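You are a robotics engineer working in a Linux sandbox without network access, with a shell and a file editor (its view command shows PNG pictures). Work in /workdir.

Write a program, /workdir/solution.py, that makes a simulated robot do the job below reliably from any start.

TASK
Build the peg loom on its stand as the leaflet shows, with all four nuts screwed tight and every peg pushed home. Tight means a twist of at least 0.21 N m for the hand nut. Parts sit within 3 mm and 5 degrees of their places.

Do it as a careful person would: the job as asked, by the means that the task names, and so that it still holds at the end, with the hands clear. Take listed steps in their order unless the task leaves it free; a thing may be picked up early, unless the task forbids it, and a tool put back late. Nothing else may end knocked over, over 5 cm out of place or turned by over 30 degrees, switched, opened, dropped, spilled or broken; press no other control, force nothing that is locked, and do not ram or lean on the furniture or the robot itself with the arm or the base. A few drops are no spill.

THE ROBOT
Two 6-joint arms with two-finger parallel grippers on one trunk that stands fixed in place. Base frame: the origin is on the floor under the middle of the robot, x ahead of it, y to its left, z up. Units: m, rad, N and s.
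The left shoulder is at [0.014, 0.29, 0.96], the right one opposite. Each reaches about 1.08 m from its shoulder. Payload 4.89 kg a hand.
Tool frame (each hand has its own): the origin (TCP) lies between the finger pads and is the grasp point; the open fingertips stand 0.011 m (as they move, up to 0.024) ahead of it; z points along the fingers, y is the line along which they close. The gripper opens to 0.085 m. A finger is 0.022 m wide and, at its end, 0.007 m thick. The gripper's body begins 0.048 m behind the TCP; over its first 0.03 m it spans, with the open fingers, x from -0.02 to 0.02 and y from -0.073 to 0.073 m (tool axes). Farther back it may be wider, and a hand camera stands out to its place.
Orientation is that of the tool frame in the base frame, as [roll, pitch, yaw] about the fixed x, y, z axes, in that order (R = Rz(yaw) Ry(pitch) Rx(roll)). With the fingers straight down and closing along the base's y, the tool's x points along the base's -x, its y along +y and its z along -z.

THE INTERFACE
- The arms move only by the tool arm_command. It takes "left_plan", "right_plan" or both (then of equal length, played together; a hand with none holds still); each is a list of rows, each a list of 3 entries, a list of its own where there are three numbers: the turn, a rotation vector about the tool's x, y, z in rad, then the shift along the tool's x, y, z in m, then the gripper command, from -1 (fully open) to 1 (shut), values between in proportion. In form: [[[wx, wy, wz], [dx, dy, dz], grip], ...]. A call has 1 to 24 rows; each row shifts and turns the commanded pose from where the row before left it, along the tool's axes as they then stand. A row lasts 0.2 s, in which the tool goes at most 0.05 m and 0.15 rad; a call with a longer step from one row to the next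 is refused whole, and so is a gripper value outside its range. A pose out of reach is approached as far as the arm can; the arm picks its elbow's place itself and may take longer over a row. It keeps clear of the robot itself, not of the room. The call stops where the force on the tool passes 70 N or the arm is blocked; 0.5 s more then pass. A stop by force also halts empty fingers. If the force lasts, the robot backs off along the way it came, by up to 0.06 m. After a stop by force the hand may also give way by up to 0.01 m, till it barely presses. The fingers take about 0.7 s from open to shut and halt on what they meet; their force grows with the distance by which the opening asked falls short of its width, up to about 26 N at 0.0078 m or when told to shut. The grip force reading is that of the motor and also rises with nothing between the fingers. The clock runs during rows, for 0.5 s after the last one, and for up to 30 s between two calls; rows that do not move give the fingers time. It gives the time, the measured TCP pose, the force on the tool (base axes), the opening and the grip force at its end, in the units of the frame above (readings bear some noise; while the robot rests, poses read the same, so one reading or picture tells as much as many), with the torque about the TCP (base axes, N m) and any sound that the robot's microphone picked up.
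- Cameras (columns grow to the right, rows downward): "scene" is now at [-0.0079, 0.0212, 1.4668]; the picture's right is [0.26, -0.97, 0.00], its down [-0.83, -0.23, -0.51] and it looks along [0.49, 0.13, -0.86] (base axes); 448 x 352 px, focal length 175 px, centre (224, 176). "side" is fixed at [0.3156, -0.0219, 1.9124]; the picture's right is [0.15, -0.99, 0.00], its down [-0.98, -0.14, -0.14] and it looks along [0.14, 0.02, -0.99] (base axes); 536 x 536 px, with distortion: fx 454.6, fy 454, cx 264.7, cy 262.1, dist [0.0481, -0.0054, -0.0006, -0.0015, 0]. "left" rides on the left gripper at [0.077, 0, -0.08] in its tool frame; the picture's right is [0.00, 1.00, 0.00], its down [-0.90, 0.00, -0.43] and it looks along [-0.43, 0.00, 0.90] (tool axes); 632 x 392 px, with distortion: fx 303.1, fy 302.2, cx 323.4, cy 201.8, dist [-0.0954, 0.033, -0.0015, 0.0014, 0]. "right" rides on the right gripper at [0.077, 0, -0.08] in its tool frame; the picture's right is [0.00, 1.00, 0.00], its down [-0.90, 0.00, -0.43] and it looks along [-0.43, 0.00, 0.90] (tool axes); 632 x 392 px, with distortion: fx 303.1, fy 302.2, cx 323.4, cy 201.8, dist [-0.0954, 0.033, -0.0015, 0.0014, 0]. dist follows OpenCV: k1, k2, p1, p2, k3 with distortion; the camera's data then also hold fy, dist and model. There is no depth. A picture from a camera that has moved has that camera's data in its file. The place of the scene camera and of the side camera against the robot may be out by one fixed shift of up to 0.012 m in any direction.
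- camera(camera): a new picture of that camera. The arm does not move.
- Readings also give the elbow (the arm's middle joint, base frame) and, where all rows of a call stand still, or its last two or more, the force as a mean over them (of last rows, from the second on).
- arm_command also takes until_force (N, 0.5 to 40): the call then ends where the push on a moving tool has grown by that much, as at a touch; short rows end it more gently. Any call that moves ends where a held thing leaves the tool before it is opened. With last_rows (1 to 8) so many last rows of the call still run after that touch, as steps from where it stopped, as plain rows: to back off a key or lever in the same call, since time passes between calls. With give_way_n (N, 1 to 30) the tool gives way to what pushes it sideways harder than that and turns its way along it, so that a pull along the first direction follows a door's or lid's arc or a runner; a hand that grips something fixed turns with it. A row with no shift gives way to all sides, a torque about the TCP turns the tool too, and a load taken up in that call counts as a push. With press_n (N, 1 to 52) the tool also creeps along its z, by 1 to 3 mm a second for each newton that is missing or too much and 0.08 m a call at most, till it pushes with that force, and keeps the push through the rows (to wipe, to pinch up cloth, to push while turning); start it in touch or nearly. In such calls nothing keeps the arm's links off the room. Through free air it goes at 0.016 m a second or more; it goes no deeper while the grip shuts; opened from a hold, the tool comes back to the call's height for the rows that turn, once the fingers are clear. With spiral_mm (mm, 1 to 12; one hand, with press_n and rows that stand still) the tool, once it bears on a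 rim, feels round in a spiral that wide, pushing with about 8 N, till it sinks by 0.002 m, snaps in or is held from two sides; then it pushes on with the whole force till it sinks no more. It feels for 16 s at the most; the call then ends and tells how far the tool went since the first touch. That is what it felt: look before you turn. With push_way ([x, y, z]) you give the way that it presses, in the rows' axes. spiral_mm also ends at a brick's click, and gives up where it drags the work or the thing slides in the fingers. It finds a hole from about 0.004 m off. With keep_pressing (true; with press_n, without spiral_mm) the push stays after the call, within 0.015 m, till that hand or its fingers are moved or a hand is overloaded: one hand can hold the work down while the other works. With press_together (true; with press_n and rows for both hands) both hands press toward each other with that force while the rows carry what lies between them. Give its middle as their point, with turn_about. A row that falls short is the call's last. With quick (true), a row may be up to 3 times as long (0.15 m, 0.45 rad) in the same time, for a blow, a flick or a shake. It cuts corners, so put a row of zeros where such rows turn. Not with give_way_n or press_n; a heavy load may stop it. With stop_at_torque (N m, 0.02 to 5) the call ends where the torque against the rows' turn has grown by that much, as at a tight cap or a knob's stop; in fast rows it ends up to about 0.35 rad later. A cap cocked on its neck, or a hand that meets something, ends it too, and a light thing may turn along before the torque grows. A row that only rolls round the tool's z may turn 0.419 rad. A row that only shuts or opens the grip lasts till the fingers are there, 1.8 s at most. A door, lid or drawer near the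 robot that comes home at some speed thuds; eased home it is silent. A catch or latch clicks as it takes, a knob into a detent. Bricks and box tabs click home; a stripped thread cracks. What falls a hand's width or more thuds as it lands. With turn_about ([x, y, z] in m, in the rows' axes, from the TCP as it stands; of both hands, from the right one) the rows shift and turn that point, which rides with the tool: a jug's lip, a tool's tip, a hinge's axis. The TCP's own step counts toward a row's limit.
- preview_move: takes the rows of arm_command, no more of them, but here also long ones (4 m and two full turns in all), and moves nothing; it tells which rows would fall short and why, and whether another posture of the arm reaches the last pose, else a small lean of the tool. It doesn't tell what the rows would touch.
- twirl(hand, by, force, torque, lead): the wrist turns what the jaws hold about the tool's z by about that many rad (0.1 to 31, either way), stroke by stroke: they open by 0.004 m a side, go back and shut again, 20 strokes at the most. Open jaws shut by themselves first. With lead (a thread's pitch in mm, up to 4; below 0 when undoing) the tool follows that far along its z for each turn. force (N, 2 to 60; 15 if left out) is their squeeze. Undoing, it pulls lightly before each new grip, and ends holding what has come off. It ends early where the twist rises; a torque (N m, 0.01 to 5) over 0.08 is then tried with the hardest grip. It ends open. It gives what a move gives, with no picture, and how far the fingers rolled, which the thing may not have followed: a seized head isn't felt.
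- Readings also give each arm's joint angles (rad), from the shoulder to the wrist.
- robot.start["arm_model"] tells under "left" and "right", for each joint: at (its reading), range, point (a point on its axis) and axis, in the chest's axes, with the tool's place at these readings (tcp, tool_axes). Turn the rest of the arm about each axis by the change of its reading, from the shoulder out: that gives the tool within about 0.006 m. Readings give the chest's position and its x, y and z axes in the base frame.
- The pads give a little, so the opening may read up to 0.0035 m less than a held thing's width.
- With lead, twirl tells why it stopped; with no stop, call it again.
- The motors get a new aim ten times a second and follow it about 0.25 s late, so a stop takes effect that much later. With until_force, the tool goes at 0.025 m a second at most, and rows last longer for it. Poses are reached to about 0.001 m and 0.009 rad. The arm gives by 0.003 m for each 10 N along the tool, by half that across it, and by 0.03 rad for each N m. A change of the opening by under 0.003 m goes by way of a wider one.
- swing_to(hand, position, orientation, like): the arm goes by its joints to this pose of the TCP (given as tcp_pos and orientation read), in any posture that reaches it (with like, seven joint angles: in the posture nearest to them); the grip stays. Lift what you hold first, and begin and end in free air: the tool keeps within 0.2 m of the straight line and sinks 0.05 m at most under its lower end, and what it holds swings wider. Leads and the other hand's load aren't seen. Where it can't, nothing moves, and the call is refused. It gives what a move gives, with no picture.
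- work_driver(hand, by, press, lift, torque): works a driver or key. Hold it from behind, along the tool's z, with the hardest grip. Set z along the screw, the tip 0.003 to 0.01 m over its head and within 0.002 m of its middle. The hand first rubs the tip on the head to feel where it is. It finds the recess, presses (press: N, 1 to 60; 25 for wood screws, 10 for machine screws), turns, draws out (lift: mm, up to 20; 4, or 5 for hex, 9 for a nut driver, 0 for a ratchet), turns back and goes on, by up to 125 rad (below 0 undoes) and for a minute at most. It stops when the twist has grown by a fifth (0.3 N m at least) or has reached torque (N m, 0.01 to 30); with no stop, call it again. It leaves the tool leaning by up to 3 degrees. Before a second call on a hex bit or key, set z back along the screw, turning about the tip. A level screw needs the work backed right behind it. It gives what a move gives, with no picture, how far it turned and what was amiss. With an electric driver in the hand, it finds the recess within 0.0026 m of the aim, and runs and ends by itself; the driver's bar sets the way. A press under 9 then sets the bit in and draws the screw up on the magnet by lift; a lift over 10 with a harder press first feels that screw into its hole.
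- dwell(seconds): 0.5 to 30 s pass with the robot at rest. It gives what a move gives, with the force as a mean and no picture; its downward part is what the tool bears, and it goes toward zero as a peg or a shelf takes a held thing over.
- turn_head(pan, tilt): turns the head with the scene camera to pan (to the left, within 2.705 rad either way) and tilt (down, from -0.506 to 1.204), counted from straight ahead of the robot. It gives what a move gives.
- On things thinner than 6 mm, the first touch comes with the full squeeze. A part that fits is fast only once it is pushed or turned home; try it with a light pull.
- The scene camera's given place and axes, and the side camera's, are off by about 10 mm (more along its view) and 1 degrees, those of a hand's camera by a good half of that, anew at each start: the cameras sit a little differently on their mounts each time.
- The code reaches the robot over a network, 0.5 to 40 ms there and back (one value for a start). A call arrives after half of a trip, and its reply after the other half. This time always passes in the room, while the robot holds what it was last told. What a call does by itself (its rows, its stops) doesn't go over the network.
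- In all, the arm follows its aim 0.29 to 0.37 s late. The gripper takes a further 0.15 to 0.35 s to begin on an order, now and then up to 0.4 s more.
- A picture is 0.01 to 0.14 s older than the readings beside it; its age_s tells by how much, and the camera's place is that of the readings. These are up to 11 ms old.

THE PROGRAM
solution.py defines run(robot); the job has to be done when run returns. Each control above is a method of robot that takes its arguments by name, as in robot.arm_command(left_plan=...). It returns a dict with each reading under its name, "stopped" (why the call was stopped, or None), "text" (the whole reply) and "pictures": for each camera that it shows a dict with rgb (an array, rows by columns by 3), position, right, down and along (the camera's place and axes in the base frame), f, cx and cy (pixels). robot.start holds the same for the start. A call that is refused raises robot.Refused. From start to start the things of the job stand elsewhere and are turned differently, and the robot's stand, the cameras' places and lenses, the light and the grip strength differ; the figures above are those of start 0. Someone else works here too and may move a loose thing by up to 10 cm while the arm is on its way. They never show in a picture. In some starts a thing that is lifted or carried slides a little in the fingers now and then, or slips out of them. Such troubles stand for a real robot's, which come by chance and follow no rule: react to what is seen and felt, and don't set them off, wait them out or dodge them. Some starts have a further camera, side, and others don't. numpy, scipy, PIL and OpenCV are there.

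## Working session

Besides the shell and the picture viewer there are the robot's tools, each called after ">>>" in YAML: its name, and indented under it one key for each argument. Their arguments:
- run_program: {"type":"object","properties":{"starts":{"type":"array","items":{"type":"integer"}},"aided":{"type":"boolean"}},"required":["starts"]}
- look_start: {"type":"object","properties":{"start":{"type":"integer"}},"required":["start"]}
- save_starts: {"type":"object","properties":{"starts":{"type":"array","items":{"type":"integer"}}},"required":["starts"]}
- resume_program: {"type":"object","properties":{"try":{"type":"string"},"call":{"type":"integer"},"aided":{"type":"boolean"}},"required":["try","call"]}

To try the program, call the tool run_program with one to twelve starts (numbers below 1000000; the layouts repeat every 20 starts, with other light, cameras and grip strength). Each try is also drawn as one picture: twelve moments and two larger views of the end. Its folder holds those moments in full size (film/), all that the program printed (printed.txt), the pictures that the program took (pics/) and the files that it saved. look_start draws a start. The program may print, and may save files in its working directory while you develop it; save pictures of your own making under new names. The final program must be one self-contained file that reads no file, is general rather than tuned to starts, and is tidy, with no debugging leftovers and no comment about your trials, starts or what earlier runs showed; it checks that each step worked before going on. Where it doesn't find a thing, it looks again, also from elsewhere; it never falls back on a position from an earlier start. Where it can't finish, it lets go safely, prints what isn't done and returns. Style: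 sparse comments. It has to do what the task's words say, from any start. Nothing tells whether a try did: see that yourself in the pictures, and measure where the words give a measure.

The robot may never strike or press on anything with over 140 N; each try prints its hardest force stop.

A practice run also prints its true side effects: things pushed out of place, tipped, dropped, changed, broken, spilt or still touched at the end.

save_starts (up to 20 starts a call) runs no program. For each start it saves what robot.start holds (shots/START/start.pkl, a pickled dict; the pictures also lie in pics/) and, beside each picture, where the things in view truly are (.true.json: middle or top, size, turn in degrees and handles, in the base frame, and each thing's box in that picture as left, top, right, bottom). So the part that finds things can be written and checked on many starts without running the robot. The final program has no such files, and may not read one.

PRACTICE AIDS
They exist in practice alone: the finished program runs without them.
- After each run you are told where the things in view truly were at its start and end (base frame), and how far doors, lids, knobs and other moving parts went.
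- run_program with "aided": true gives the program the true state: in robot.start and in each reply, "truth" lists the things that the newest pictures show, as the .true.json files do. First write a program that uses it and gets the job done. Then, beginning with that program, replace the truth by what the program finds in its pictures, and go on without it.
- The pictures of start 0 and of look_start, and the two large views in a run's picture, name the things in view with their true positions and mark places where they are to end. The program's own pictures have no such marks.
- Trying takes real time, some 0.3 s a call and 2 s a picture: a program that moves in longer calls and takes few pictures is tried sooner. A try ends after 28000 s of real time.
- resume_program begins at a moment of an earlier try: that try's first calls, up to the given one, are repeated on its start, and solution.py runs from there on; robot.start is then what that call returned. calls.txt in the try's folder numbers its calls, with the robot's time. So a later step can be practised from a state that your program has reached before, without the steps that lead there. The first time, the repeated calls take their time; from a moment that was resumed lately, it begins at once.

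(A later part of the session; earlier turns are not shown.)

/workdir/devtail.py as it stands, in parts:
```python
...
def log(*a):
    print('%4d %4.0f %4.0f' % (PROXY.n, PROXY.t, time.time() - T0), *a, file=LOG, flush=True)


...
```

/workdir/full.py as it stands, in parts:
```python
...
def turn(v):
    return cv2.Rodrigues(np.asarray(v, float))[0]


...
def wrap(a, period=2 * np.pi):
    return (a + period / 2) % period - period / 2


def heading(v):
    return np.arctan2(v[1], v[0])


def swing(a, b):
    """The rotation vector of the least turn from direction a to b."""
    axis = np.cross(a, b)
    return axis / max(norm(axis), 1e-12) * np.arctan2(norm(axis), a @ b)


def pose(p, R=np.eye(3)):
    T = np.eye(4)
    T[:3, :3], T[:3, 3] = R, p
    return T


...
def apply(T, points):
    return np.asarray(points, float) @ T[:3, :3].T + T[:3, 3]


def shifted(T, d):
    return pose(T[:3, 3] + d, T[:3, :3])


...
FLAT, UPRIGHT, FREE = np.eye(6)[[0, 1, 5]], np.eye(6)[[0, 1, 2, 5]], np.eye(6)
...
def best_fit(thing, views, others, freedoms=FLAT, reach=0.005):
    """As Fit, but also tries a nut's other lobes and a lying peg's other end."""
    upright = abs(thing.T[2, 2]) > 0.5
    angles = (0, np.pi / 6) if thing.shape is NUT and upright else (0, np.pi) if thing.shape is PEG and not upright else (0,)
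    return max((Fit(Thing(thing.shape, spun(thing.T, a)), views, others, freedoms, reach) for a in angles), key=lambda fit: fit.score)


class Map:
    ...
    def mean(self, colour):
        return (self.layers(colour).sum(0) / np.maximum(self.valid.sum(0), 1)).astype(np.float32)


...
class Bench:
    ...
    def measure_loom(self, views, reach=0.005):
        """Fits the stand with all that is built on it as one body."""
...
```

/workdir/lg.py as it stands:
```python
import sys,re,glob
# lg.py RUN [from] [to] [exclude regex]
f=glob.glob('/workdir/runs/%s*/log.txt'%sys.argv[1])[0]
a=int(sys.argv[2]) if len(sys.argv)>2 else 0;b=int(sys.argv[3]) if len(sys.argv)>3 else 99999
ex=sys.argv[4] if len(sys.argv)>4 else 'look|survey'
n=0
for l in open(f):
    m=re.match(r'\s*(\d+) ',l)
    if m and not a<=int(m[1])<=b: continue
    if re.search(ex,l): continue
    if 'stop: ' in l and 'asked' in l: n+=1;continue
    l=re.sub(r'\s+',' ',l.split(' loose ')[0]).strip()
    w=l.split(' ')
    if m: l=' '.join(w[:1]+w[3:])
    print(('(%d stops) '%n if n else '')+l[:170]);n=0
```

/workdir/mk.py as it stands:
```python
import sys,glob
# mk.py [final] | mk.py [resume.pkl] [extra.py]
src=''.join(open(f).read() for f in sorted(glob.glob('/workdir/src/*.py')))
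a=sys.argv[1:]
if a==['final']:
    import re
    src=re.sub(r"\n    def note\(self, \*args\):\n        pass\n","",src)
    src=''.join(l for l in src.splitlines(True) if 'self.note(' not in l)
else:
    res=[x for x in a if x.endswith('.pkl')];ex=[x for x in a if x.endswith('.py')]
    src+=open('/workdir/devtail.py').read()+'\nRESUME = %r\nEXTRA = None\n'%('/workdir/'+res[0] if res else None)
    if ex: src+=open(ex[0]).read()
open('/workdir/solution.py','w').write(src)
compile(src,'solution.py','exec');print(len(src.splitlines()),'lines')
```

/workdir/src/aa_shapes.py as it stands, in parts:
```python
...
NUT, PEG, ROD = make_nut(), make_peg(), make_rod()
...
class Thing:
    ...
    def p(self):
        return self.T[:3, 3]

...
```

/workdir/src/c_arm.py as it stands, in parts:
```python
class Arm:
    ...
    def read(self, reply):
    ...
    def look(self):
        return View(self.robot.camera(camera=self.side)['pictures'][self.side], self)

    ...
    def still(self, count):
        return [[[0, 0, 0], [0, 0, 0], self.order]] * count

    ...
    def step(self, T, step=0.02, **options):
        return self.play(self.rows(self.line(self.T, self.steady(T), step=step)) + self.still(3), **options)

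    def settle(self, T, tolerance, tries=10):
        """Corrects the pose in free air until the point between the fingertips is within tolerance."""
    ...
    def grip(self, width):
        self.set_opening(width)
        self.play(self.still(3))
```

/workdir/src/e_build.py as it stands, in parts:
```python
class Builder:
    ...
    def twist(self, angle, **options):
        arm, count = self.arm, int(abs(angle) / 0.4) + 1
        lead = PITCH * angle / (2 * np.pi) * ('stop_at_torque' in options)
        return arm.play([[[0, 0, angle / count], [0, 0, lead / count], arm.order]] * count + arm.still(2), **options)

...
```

```bash
cd /workdir && for s in 0 5; do echo == $s; python lg.py 030_start$s 0 900 | grep "stroke\|PRINT\|take . *nut\|take.*nut\|PULL\|sound" | awk '$2=="stroke" && $(NF-5)>1.0 {next} {print}' | cut -c1-110 | head -48; done
```

```text
== 0
156 take left nut at [419.6 -82.58 748.57] slack 0.014
164 ! take the nut was not caught squarely
164 PRINT trying again: the nut was not caught squarely
174 take left nut at [293.56 9.63 748.57] slack 0.014
200 take left nut at [572.54 211.12 811.17] slack 0.014
(1 stops) 249 stroke 1 [-0.48 0.22 -6.8 0. 1.1 -0.07 -0.8 -0.9 0.1 ]
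(1 stops) 250 stroke 1 [-0.38 0.42 -6.9 0. 0.11 -0.1 -0.5 0.7 -0.7 ]
(1 stops) 251 stroke 1 [-0.48 0.32 -6.9 0. 0.18 -0.12 0.9 0.4 -0.5 ]
252 stroke 0 [-0.78 0.82 -6.9 0. 0.09 0.25 -0.9 0.5 1.4 ]
253 stroke 0 [-1.08 0.92 -6.9 0. 0.08 0.35 2.1 0.8 -0.5 ]
254 stroke 0 [-1.28 1.02 -6.9 0. 0.01 0.23 -1.5 0. 0.7 ]
255 stroke 0 [-1.28 1.12 -6.9 0. 0.11 0.44 -0.8 -0.4 0.3 ]
256 stroke 0 [-0.88 0.42 -6.9 0. 0.01 0.22 0. 0.6 -0.5 ]
257 stroke 0 [-0.88 0.32 -7. 0. 0.11 0.56 -0.4 -0.1 1. ]
258 stroke 0 [-0.68 0.32 -7. 0. 0.01 0.46 -0.4 0.5 0.1 ]
259 stroke 0 [-0.58 0.42 -7. 0. 0.01 0.46 -1.4 0. 1.8 ]
266 take left nut at [ 352.16 -102.04 748.57] slack 0.014
293 take left nut at [571.2 11.34 811.17] slack 0.014
(1 stops) 348 stroke 1 [ 0.12 0.31 -7.2 0. 0.9 0. 0.1 0.2 0.5 ]
(1 stops) 349 stroke 1 [ 0.02 0.31 -7.2 0. 0.22 -0.09 1.3 -0.4 -0.9 ]
(1 stops) 350 stroke 1 [ 0.02 0.21 -7.2 0. 0.01 -0.16 0.1 0.7 0.8 ]
351 stroke 0 [ 0.22 -0.09 -7.2 0. 0.13 0.2 -4.5 0.4 2.7 ]
352 stroke 0 [ 0.32 0.01 -7.2 0. 0.14 0.32 -0.3 0.4 -0.8 ]
353 stroke 0 [-0.08 -0.09 -7.2 0. 0.01 0.37 -1.2 0.6 -0.3 ]
354 stroke 0 [-0.38 0.01 -7.2 0. 0.01 0.27 0.8 -1.3 -0.3 ]
355 stroke 0 [-0.58 0.01 -7.2 0. 0.07 0.31 -1. -0.6 -0.6 ]
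356 stroke 0 [-0.78 -0.19 -7.1 0. 0.03 0.16 1.1 -2.4 -0.6 ]
357 stroke 0 [-1.28 -0.29 -6.4 0. 0.14 0.3 1.1 -1.5 -0.8 ]
358 stroke 0 [-0.78 -0.19 -7.1 0. 0.04 0.26 -1.7 -0.3 -0.9 ]
359 stroke 0 [ 0.22 0.11 -7. 0. 0.07 0.13 -0.4 -0.4 -1.1 ]
360 stroke 0 [ 0.52 0.11 -6.5 0. 0.15 -0.02 1.2 -1.7 -0.6 ]
361 stroke 0 [ 0.62 -0.39 -6.2 0. 0.15 0.34 -0.3 -1.3 -1.6 ]
366 PRINT trying again: the nut does not get tight
376 take left nut at [564.04 10.55 804.57] slack 0.014
(1 stops) 384 stroke 1 [-0.25 -0.03 -0.1 0. 0.02 -0.31 -0.8 0.7 -0.6 ]
385 stroke 0 [-0.55 -0.13 -0.1 0. 0. 0.13 -4. -0.1 1.7 ]
386 stroke 0 [-0.45 -0.33 -0.1 0. 0.15 0.23 -2.5 0. 0. ]
387 stroke 0 [-0.15 0.37 -0.1 0. 0.11 0.08 -0.1 0.3 -0.1 ]
388 stroke 0 [-0.15 0.37 -0.1 0. 0.14 0.45 -1.8 0.1 -0.6 ]
389 stroke 0 [-0.45 0.27 -0.1 0. 0.01 0.33 -1.2 -0.5 0. ]
390 stroke 0 [-0.65 0.27 -0.1 0. 0.01 0.35 -1.2 1.6 -0.4 ]
400 take left nut at [327.79 -42.84 748.57] slack 0.014
426 take left nut at [408.9 217.96 811.17] slack 0.014
(1 stops) 478 stroke 1 [-1.16 -0.21 -5.6 0. 1.12 -0.36 -0.9 -0.3 0. ]
479 stroke 0 [-1.36 -0.31 -5.6 0. -0.01 0.09 -0.5 0.2 -1. ]
(1 stops) 480 stroke 1 [-0.96 -0.11 -5.6 0. 0.03 -0.35 0. 0.9 -0.4 ]
481 stroke 0 [-1.56 -0.21 -5.6 0. -0.01 0.05 1.8 -0.8 0.7 ]
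(1 stops) 482 stroke 1 [-1.16 -0.11 -5.6 0. 0.02 -0.36 0.6 0.6 0.2 ]
== 5
96 PRINT trying again: the rail does not go in
193 PRINT trying again: the bar does not go in
244 PRINT trying again: the bar does not go in
319 take left nut at [312.6 68.12 748.28] slack 0.014
346 take left nut at [570.39 312.77 810.88] slack 0.014
(1 stops) 394 stroke 1 [ 0.14 0.33 -5.6 0.05 0.55 -0.27 1. 0.6 -0.3 ]
395 stroke 0 [ 0.14 0.33 -5.6 0.04 0.03 0.23 -0.1 -1.1 0.4 ]
396 stroke 0 [ 0.14 0.23 -5.6 0.02 0.1 0.32 -1. -0.9 1.8 ]
397 stroke 0 [ 0.14 0.23 -5.6 0.02 0.02 0.25 0.3 -0.9 0.2 ]
398 stroke 0 [ 0.24 0.13 -5.6 0. 0.08 0.46 -1.4 -0.7 1.8 ]
399 stroke 0 [ 0.14 0.63 -5.7 0. 0.01 0.44 -0.4 0.1 -0.4 ]
400 stroke 0 [ 0.34 0.43 -5.7 0. 0.01 0.36 -1.3 -1.3 3.8 ]
407 take left nut at [ 355. -148.66 748.28] slack 0.014
432 take left nut at [556.8 114.73 810.88] slack 0.014
441 stroke 0 [ 0.3 0.19 -0.1 6.56 0.2 0.02 1.3 -0.6 -0.6 ]
(1 stops) 471 stroke 1 [-0.6 -0.51 -6.7 0.11 5.39 -0.1 0.8 0. -0.5 ]
(1 stops) 476 stroke 1 [ 0.1 -0.21 -6.1 0.09 0.09 -0.29 1.1 -1. -0.7 ]
477 stroke 0 [-0.2 -0.31 -6.1 0.09 0.01 0.27 -1.7 -2.5 -0.5 ]
478 stroke 0 [-0.6 -0.51 -6.2 0.08 0.06 0.38 0.3 0.3 -0.5 ]
479 stroke 0 [-0.8 -0.81 -6.2 0.08 0.01 0.43 1.3 -1.5 -1.9 ]
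480 stroke 0 [-1.1 -1.01 -6.3 0.08 0.01 0.18 -1.6 -1.2 1.7 ]
481 stroke 0 [-1. -0.61 -6.3 0.05 0.14 0.46 -0.1 -4. -0.5 ]
482 stroke 0 [-1. -0.51 -6.3 0.05 0.01 0.49 -2.5 -1.7 -0.3 ]
483 stroke 0 [-0.6 -0.41 -6.3 0.04 0.01 0.38 -4.3 -1.9 1.9 ]
492 take left nut at [ 297.31 -150.1 748.28] slack 0.014
514 take left nut at [407.52 326.45 810.88] slack 0.014
(1 stops) 564 stroke 1 [-0.29 0.01 -6.8 0.03 0.6 -0.06 0.9 -0.8 0.5 ]
(1 stops) 565 stroke 1 [-0.49 -0.09 -6.8 0.02 0.07 -0.18 -2. -0.5 1.9 ]
566 stroke 0 [-0.59 -0.09 -6.8 0. 0.12 0.17 -1.5 -0.6 0.9 ]
567 stroke 0 [-0.69 -0.09 -6.9 0. 0.14 0.32 -2.1 -0.9 2.7 ]
568 stroke 0 [-0.19 0.21 -6.7 0. 0.02 0.28 0.2 -0.2 0.6 ]
569 stroke 0 [ 0.21 -0.29 -6.7 0. 0.05 0.17 -0.8 2.9 -0.2 ]
570 stroke 0 [ 0.21 -0.09 -6.8 0. 0.15 0.4 0.7 1.5 0.7 ]
571 stroke 0 [-0.09 0.11 -6.7 0. 0.01 0.17 -1. 0.4 0.7 ]
572 stroke 0 [ 0.31 0.71 -7. 0. 0.15 0.39 2. 0.9 -0.5 ]
573 stroke 0 [-0.19 0.51 -7.1 0. 0.01 0.42 0.6 1.2 0.1 ]
574 stroke 0 [-0.09 0.81 -7.1 0. 0.01 0.28 -0.9 0.3 -0.2 ]
575 stroke 0 [ 0.41 0.21 -7.3 0. 0.05 0.57 0.7 1.5 -0.1 ]
583 take left nut at [ 233.82 -144.88 748.28] slack 0.014
607 take left nut at [372.71 130.01 810.88] slack 0.014
(1 stops) 654 stroke 1 [-0.55 -0.38 -5.7 0.05 0.55 -0.03 -4.9 -1.2 1.6 ]
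(1 stops) 655 stroke 1 [-0.65 0.52 -5.8 0.01 0.18 -0.07 -1. 2.5 1.4 ]
(1 stops) 656 stroke 1 [-0.55 0.12 -5.8 0. 0.07 -0.14 -2.2 -1.6 0.1 ]
657 stroke 0 [-0.65 0.32 -5.8 0. 0.08 0.21 -3.5 1.5 2.6 ]
658 stroke 0 [-0.75 0.42 -5.8 0. 0.13 0.25 -1.4 -0.6 3.4 ]
659 stroke 0 [-0.65 0.32 -5.9 0. 0.08 0.46 -2.1 0. 4.3 ]
660 stroke 0 [-1.15 0.72 -5.9 0. 0.01 0.5 -6. 1.9 0.3 ]
661 stroke 0 [-0.75 0.72 -5.9 0. 0.01 0.36 -5.8 -0.3 1.9 ]
```

```bash
cd /workdir && tail -2 runs/030_start2/log.txt | cut -c1-100; for s in 0 2 5; do ls -la --time-style=full-iso runs/030_start$s | grep -v "view_\|state_" | cut -c24-100; done; du -sh runs/030*; df -h . | tail -1; grep PULL runs/030*/log.txt; python lg.py 030_start5 70 250 | grep -v "guide" | cut -c1-110 | head -64
```

```text
 731 1276 1669 PRINT not finished: gave up on a nut
 731 1276 1669 end

nt   4096 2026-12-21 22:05:13.444563577 +0000 .
nt   4096 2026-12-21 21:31:54.948494700 +0000 ..
nt  36864 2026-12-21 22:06:26.711771113 +0000 .link
nt  23239 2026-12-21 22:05:41.544564545 +0000 log.txt
nt   4096 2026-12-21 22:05:13.405886956 +0000 pics
nt    131 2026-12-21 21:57:38.044547882 +0000 printed.txt
nt  72673 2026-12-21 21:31:54.957616523 +0000 solution.py

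nt    4096 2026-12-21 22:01:07.524555101 +0000 .
nt    4096 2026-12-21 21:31:54.948494700 +0000 ..
nt   17153 1970-01-01 00:00:00.000000000 +0000 calls.txt
nt    4096 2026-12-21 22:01:07.372555096 +0000 film
nt 1480261 1970-01-01 00:00:00.000000000 +0000 film.png
nt   25445 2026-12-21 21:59:46.152552297 +0000 log.txt
nt   12288 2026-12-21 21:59:45.036941040 +0000 pics
nt     530 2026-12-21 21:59:46.152552297 +0000 printed.txt
nt   72673 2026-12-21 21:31:54.468794971 +0000 solution.py

nt   4096 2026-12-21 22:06:08.672565480 +0000 .
nt   4096 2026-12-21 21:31:54.948494700 +0000 ..
nt  36864 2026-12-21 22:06:25.861099916 +0000 .link
nt  23066 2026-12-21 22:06:08.675811912 +0000 log.txt
nt  12288 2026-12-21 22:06:08.643736090 +0000 pics
nt    112 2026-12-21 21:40:01.484511468 +0000 printed.txt
nt  72673 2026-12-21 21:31:54.590266096 +0000 solution.py
63M	runs/030_start0
67M	runs/030_start2
70M	runs/030_start5
/dev/vda        252G  2.5G   79G   4% /
runs/030_start0/log.txt: 697 1338 1779 PULL [-1.2 -1.5 -0.4] [-0.11  0.58  3.1 ]
runs/030_start0/log.txt: 698 1339 1781 PULL [-1.2  0.9  0.5] [-0.01  0.58  5.2 ]
runs/030_start5/log.txt: 734 1426 1927 PULL [ 0.5  0.5 -0.3] [-0.43  0.1   2.52]
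runs/030_start5/log.txt: 735 1428 1930 PULL [ 2.6 -1.7 -1.1] [-0.53  0.3   4.42]
72 above [-0.07 -0.51 0.54 -0.84 -5.01]
76 insert [ 0.93 -0.31 1.77 -1.5 0.4 6.2 ]
77 hold q0.84 m0.69 n170 [-0.03 0. -0.22 1.53]
78 harder [ 0.93 -0.31 1.99 -4.4 -0.6 13. ]
82 hold q0.56 m0.89 n190 [-0.6 0. 0.44 -3.45]
82 loom w0.88 q0.97 m0.50 n413 [ 0.05 -0. -0.65]
88 above [-0.39 -0.25 1.41 -2.81 -4.36]
92 insert [-0.09 -0.45 1.31 -2.7 0.6 9.9 ]
93 hold q0.84 m0.79 n169 [ 0.24 0. -0.43 -0.44]
94 harder [-0.09 -0.45 1.78 0.4 1.2 10.4 ]
96 ! install the rail does not go in
96 PRINT trying again: the rail does not go in
96 recover
97 set_down
(1 stops) 103 search
109 update
109 loom w0.71 q0.96 m0.50 n308 [-0.32 -0.26 1.42]
109 install rail [ 0. 100.] built 0
109 take left rail at [684.45 417.81 748.52] slack 0.014
120 hold q0.58 m0.92 n197 [-0.21 -0. -1.16 -3.38]
120 loom w0.85 q0.96 m0.50 n403 [ 0.35 -0.01 2.11]
122 above [-0.08 0.25 -2.03 -0.41 1.12]
126 insert [-0.08 0.65 1.11 -2.7 0.8 12.9 ]
132 loom w0.80 q0.92 m0.50 n409 [-0.64 -0.11 0.56]
132 seated q0.94 m0.96 n214 [-0.48 1.02 0. ]
132 install rail [ 0. -100.] built 1
133 take left rail at [335.59 515.7 748.28] slack 0.014
143 hold q0.59 m0.94 n199 [-0.03 0. -1.45 -1.36]
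143 loom w0.53 q0.68 m0.67 n548 [0.06 0.1 2.19]
146 above [-0.05 -0.42 -3.55 0.83 3.37]
150 insert [ 0.75 -0.02 1.35 -0.9 0.9 7.7 ]
151 hold q0.75 m0.90 n200 [0.11 0. 0.09 0.2 ]
152 harder [ 0.75 -0.02 1.16 -2.6 2.5 14. ]
159 loom w0.60 q0.73 m0.68 n550 [0. 0.23 0.66]
159 seated q0.69 m0.96 n214 [-0.48 -0.22 0. ]
159 install bar [82. 0.] built 2
160 take left bar at [393.7 439.02 748.28] slack 0.014
170 hold q0.67 m0.95 n166 [ 0.11 0. -1.75 4.6 ]
170 loom w0.63 q0.81 m0.73 n494 [-0.76 0.23 3.72]
172 above [-0.23 -0.24 -0.61 -3.56 3.33]
175 insert [ 0.27 -0.24 1.55 -0.8 -0.5 6.8 ]
176 hold q0.82 m0.96 n166 [ 0.35 0. -0.12 -0.1 ]
177 harder [ 0.37 -0.24 1.68 -2.5 1. 12.3 ]
183 hold q0.73 m0.95 n166 [-0.3 0. -0.2 -4.98]
183 loom w0.66 q0.80 m0.65 n471 [-0.19 -0.01 -0.95]
186 above [ 0.1 -0.24 -2.58 -1.45 2.14]
189 insert [ 0.4 -0.44 1.77 -0.8 -2.1 7.3 ]
190 hold q0.93 m0.94 n164 [ 0.27 -0. 0.49 -1.01]
191 harder [ 0.5 -0.44 1.29 -3.2 1. 13.1 ]
193 ! install the bar does not go in
193 PRINT trying again: the bar does not go in
193 recover
194 set_down
(1 stops) 201 search
207 update
207 loom w0.76 q0.86 m0.74 n519 [ 0.32 -0.18 -4.88]
207 install bar [82. 0.] built 2
207 take left bar at [633.43 418.69 748.74] slack 0.014
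218 hold q0.62 m0.91 n166 [-0.22 -0. -1.17 -3.12]
218 loom w0.67 q0.82 m0.73 n473 [-0.16 0.34 4.35]
223 above [ 0.28 -0.29 2.13 -4.31 -0.85]
226 insert [ 0.98 -0.59 1.53 -2.8 0.6 7.4 ]
227 hold q0.76 m0.95 n165 [0.28 0. 0.01 3.6 ]
228 harder [ 0.98 -0.69 1.42 -2.3 1.1 13.1 ]
```

```bash
cd /workdir && cat > x1.py <<'EOF'


def EXTRA(b):
    arm = b.arm = min(b.arms, key=lambda a: a.p[2])
    b.width = arm.width
    arm.order = 1.0
    bench = b.bench
    nut = Thing(NUT, pose([0.3766, 0.2837, bench.table + 0.065]))
    home = arm.T
    log('start', arm.side, arm.p, arm.width, arm.q[5])

    def probe(tag, n=5):
        t = []
        for i in range(n):
            r = PROXY.arm_command(**{arm.side + '_plan': arm.still(1)})
            arm.read(r)
            t.append(arm.torque[2])
        log(tag, 'q %.3f w %.1f gf %.1f T %.2f sd %.2f' % (arm.q[5], 1000 * arm.width, r[arm.side + '_grasp_force'], np.mean(t), np.std(t)), 'F', np.array(r[arm.side + '_mean force']))

    def see(tag):
        T = arm.T
        arm.grip(0.044)
        arm.step(shifted(T, 0.08 * Z))
        v = arm.look()
        bench.measure_loom([v])
        nut.T = pose(apply(bench.stand.T, [0.082, 0.1, 0.065]))
        f = best_fit(nut, [v], [], FLAT, 0.003)
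        log(tag, 'SEE stand %.3f nut rel %.3f q%.2f' % (heading(bench.stand.T[:3, 0]), wrap(heading(bench.stand.T[:3, 0]) - heading(f.T[:3, 0]), np.pi / 3), f.quality))
        G = pose([*nut.p[:2], bench.table + 0.084], T[:3, :3])
        arm.step(shifted(G, 0.02 * Z))
        arm.settle(G, 0.0005)

    def back(to):
        b.twist(to - arm.q[5])
        arm.settle(pose([*nut.p[:2], bench.table + 0.084], turn(swing(arm.R[:, 2], -Z)) @ arm.R), 0.0005)

    b.twist(4.2, stop_at_torque=3)
    probe('run')
    see('before')
    back(-1)
    arm.grip(0)
    for i in range(16):
        b.twist(0.1)
        probe('step %d' % i, 4)
    see('after steps')
    arm.grip(0)
    b.twist(-1.2)
    see('undone')
    for torque in (0.25, 0.4):
        r = PROXY.twirl(hand=arm.side, by=3, lead=1.25, torque=torque, force=26)
        arm.read(r)
        log('twirl', torque, r['text'].split('\n')[-3:])
        see('twirl')
EOF
python mk.py runs/030_start2/state_0159.pkl x1.py; sed -n 228,236p runs/030_start2/calls.txt | tr '\n' ';'; nohup sh -c 'while true; do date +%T; free -m | sed -n 2p; ps -eo pcpu,rss,comm --sort=-pcpu | sed -n 2,5p; sleep 60; done' > mon.txt 2>&1 &
```

```text
1532 lines
228 441.8 s arm_command;229 443.2 s arm_command;230 444.6 s arm_command;231 446.9 s arm_command;232 449.3 s arm_command;233 453.1 s arm_command;234 454.7 s arm_command;235 458.0 s arm_command;236 459.2 s arm_command;
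```

>>> resume_program:
  try: "030_start2"
  call: 234

```text
start 2: the program ran to its end; ended at 627 s after 128 calls; force stops 0; side effects: none; picture: runs/031_start2/film.png
truly, at the start (base frame, m): loom stand middle [0.479, 0.205, 0.773], turned -178.0 degrees; notched rail middle [0.431, 0.357, 0.749], turned -176.0 degrees; peg bar middle [0.402, 0.408, 0.749], turned 0.0 degrees; lease rod middle [0.244, 0.151, 0.758], turned -107.0 degrees; warp peg middle [0.595, -0.186, 0.76], turned 149.0 degrees; warp peg middle [0.339, -0.136, 0.76], turned -21.0 degrees; warp peg middle [0.293, -0.137, 0.76], turned 166.0 degrees; warp peg middle [0.365, -0.078, 0.76], turned 9.0 degrees; warp peg middle [0.549, -0.026, 0.76], turned -148.0 degrees; notched rail middle [0.337, 0.472, 0.749], turned 0.0 degrees; peg bar middle [0.4, 0.536, 0.749], turned -9.0 degrees; lease rod middle [0.286, 0.138, 0.758], turned -107.0 degrees; warp peg middle [0.319, -0.085, 0.76], turned -137.0 degrees; warp peg middle [0.355, -0.225, 0.76], turned -111.0 degrees; warp peg middle [0.383, -0.143, 0.76], turned 135.0 degrees; warp peg middle [0.241, -0.085, 0.76], turned -58.0 degrees
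truly, at the end (base frame, m): loom stand middle [0.478, 0.206, 0.773], turned -178.0 degrees; notched rail middle [0.379, 0.202, 0.769], turned 92.0 degrees; peg bar middle [0.402, 0.408, 0.749], turned 0.0 degrees; lease rod middle [0.244, 0.151, 0.758], turned -107.0 degrees; warp peg middle [0.595, -0.186, 0.76], turned 149.0 degrees; warp peg middle [0.339, -0.136, 0.76], turned -21.0 degrees; warp peg middle [0.293, -0.137, 0.76], turned 166.0 degrees; warp peg middle [0.365, -0.078, 0.76], turned 9.0 degrees; warp peg middle [0.549, -0.026, 0.76], turned -148.0 degrees; notched rail middle [0.579, 0.209, 0.769], turned -88.0 degrees; peg bar middle [0.482, 0.123, 0.787], turned 2.0 degrees; lease rod middle [0.286, 0.138, 0.758], turned -107.0 degrees; warp peg middle [0.319, -0.085, 0.76], turned -137.0 degrees; warp peg middle [0.355, -0.225, 0.76], turned -111.0 degrees; warp peg middle [0.383, -0.143, 0.76], turned 135.0 degrees; warp peg middle [0.241, -0.085, 0.76], turned -58.0 degrees
```

```bash
cd /workdir && python lg.py 031 0 9999 'look|loom'; tail -6 mon.txt
```

```text
159 start left [0.38 0.28 0.83] 0.0001 -3.054
165 run q 1.138 w 0.1 gf 14.2 T -0.01 sd 0.03 F [-0.76 -0.5 7.02]
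168 before SEE stand 1.612 nut rel -0.007 q0.13
183 step 0 q -0.897 w 7.7 gf 23.8 T -0.02 sd 0.02 F [ 1.07 -0.22 0.16]
188 step 1 q -0.799 w 7.3 gf 23.9 T 0.03 sd 0.01 F [ 2.5 -0.13 0.03]
193 step 2 q -0.693 w 7.6 gf 23.9 T 0.02 sd 0.01 F [ 0.18 -0.5 -0.16]
198 step 3 q -0.593 w 7.6 gf 23.8 T -0.00 sd 0.02 F [ 0.29 -0.14 -0.33]
203 step 4 q -0.496 w 7.6 gf 23.8 T 0.01 sd 0.02 F [ 0.58 -0.03 -0.01]
208 step 5 q -0.391 w 7.6 gf 23.5 T -0.03 sd 0.01 F [ 0.94 -0.82 -0.1 ]
213 step 6 q -0.298 w 7.1 gf 23.4 T -0.01 sd 0.02 F [-0.21 0.43 -0.15]
218 step 7 q -0.197 w 7.8 gf 23.8 T 0.02 sd 0.01 F [ 0.49 -0.4 -0.02]
223 step 8 q -0.096 w 7.8 gf 24.3 T 0.03 sd 0.02 F [ 1.21 -0.92 -0.06]
228 step 9 q 0.002 w 7.8 gf 23.5 T -0.02 sd 0.03 F [ 0.37 -0.12 0.05]
233 step 10 q 0.106 w 7.8 gf 24.2 T -0.02 sd 0.01 F [ 0.66 -0.7 -2.62]
238 step 11 q 0.202 w 7.2 gf 24.0 T -0.01 sd 0.03 F [-0.12 0.33 -2.47]
243 step 12 q 0.305 w 7.4 gf 23.5 T 0.05 sd 0.01 F [ 0.41 -0.19 -2.35]
248 step 13 q 0.401 w 7.4 gf 24.1 T 0.01 sd 0.01 F [-1.32 1.29 -2.28]
253 step 14 q 0.501 w 7.4 gf 23.8 T -0.01 sd 0.02 F [ 0.27 -0.19 -2.94]
258 step 15 q 0.602 w 7.4 gf 23.7 T -0.02 sd 0.02 F [-0.2 -0.62 -2.51]
261 after steps SEE stand 1.603 nut rel -0.084 q0.04
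269 undone SEE stand 1.612 nut rel -0.263 q0.07
272 twirl 0.25 ['head pan, tilt: [0.38, 1.087]', 'fingers rolled: 3.002', 'strokes: 2']
275 twirl SEE stand 1.612 nut rel 0.237 q0.07
282 twirl 0.4 ['head pan, tilt: [0.38, 1.087]', 'fingers rolled: 3.002', 'strokes: 3']
285 twirl SEE stand 1.612 nut rel 0.208 q0.06
22:35:28
Mem:            3987         344        3680          13         171        3642
 0.8 17908 python3.13
 0.4     0 kdamond.0
 0.4 14812 python3.13
 0.3 13920 process_api
```

```bash
cd /workdir && ls && wc -l src/* && cat mk.py && ps aux | head -30
```

```text
__pycache__
base.py
cal0.py
collect.py
dev.py
devtail.py
ed.py
full.py
kin.py
lg.py
m0.pkl
meas.py
mk.py
mon.txt
mont.py
pics
runs
shots
showdata.py
showlog.py
solution.py
src
start0
t1.py
t2.py
t3.py
t4.py
t5.py
t6.py
t7.py
v
x1.py
x2.py
   75 src/a_geom.py
  172 src/aa_shapes.py
   95 src/b_view.py
  227 src/bb_fit.py
  164 src/c_arm.py
  148 src/d_bench.py
  459 src/e_build.py
 1340 total
import sys,glob
# mk.py [final] | mk.py [resume.pkl] [extra.py]
src=''.join(open(f).read() for f in sorted(glob.glob('/workdir/src/*.py')))
a=sys.argv[1:]
if a==['final']:
    import re
    src=re.sub(r"\n    def note\(self, \*args\):\n        pass\n","",src)
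    src=''.join(l for l in src.splitlines(True) if 'self.note(' not in l)
else:
    res=[x for x in a if x.endswith('.pkl')];ex=[x for x in a if x.endswith('.py')]
    src+=open('/workdir/devtail.py').read()+'\nRESUME = %r\nEXTRA = None\n'%('/workdir/'+res[0] if res else None)
    if ex: src+=open(ex[0]).read()
open('/workdir/solution.py','w').write(src)
compile(src,'solution.py','exec');print(len(src.splitlines()),'lines')
USER       PID %CPU %MEM    VSZ   RSS TTY      STAT START   TIME COMMAND
root         1  0.3  0.3  67556 13136 ?        S<Ll 17:38   1:10 /process_api --firecracker-init --addr 0.0.0.0:2024 --max-ws-buffer-size 32768 --block-local-connections --log-vsock-port 5002 --control-vsock-port 5001 --listen-vsock-port 2024 --tcp-readiness-only --auth-required
root         2  0.0  0.0      0     0 ?        S    17:38   0:00 [kthreadd]
root         3  0.0  0.0      0     0 ?        S    17:38   0:00 [pool_workqueue_release]
root         4  0.0  0.0      0     0 ?        I<   17:38   0:00 [kworker/R-rcu_gp]
root         5  0.0  0.0      0     0 ?        I<   17:38   0:00 [kworker/R-sync_wq]
root         6  0.0  0.0      0     0 ?        I<   17:38   0:00 [kworker/R-kvfree_rcu_reclaim]
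root         7  0.0  0.0      0     0 ?        I<   17:38   0:00 [kworker/R-slub_flushwq]
root         8  0.0  0.0      0     0 ?        I<   17:38   0:00 [kworker/R-netns]
root        10  0.0  0.0      0     0 ?        I<   17:38   0:00 [kworker/0:0H-kblockd]
root        12  0.0  0.0      0     0 ?        I    17:38   0:00 [kworker/u8:0-kvfree_rcu_reclaim]
root        13  0.0  0.0      0     0 ?        I<   17:38   0:00 [kworker/R-mm_percpu_wq]
root        14  0.0  0.0      0     0 ?        S    17:38   0:00 [ksoftirqd/0]
root        15  0.0  0.0      0     0 ?        I    17:38   0:01 [rcu_preempt]
root        16  0.0  0.0      0     0 ?        S    17:38   0:00 [rcu_exp_par_gp_kthread_worker/0]
root        17  0.0  0.0      0     0 ?        S    17:38   0:00 [rcu_exp_gp_kthread_worker]
root        18  0.0  0.0      0     0 ?        S    17:38   0:00 [migration/0]
root        19  0.0  0.0      0     0 ?        I<   17:38   0:00 [kworker/R-vmap_drain]
root        20  0.0  0.0      0     0 ?        I<   17:38   0:00 [kworker/R-vmap_drain_helpers]
root        21  0.0  0.0      0     0 ?        S    17:38   0:00 [cpuhp/0]
root        22  0.0  0.0      0     0 ?        S    17:38   0:00 [cpuhp/1]
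root        23  0.0  0.0      0     0 ?        S    17:38   0:00 [migration/1]
root        24  0.0  0.0      0     0 ?        S    17:38   0:00 [ksoftirqd/1]
root        26  0.0  0.0      0     0 ?        I<   17:38   0:00 [kworker/1:0H-events_highpri]
root        27  0.0  0.0      0     0 ?        S    17:38   0:00 [kdevtmpfs]
root        28  0.0  0.0      0     0 ?        I<   17:38   0:00 [kworker/R-inet_frag_wq]
root        29  0.0  0.0      0     0 ?        I    17:38   0:00 [rcu_tasks_kthread]
root        30  0.0  0.0      0     0 ?        I    17:38   0:00 [rcu_tasks_rude_kthread]
root        31  0.0  0.0      0     0 ?        I    17:38   0:00 [rcu_tasks_trace_kthread]
root        32  0.0  0.0      0     0 ?        I<   17:38   0:00 [kworker/R-cgroup_pidlist_destroy]
```

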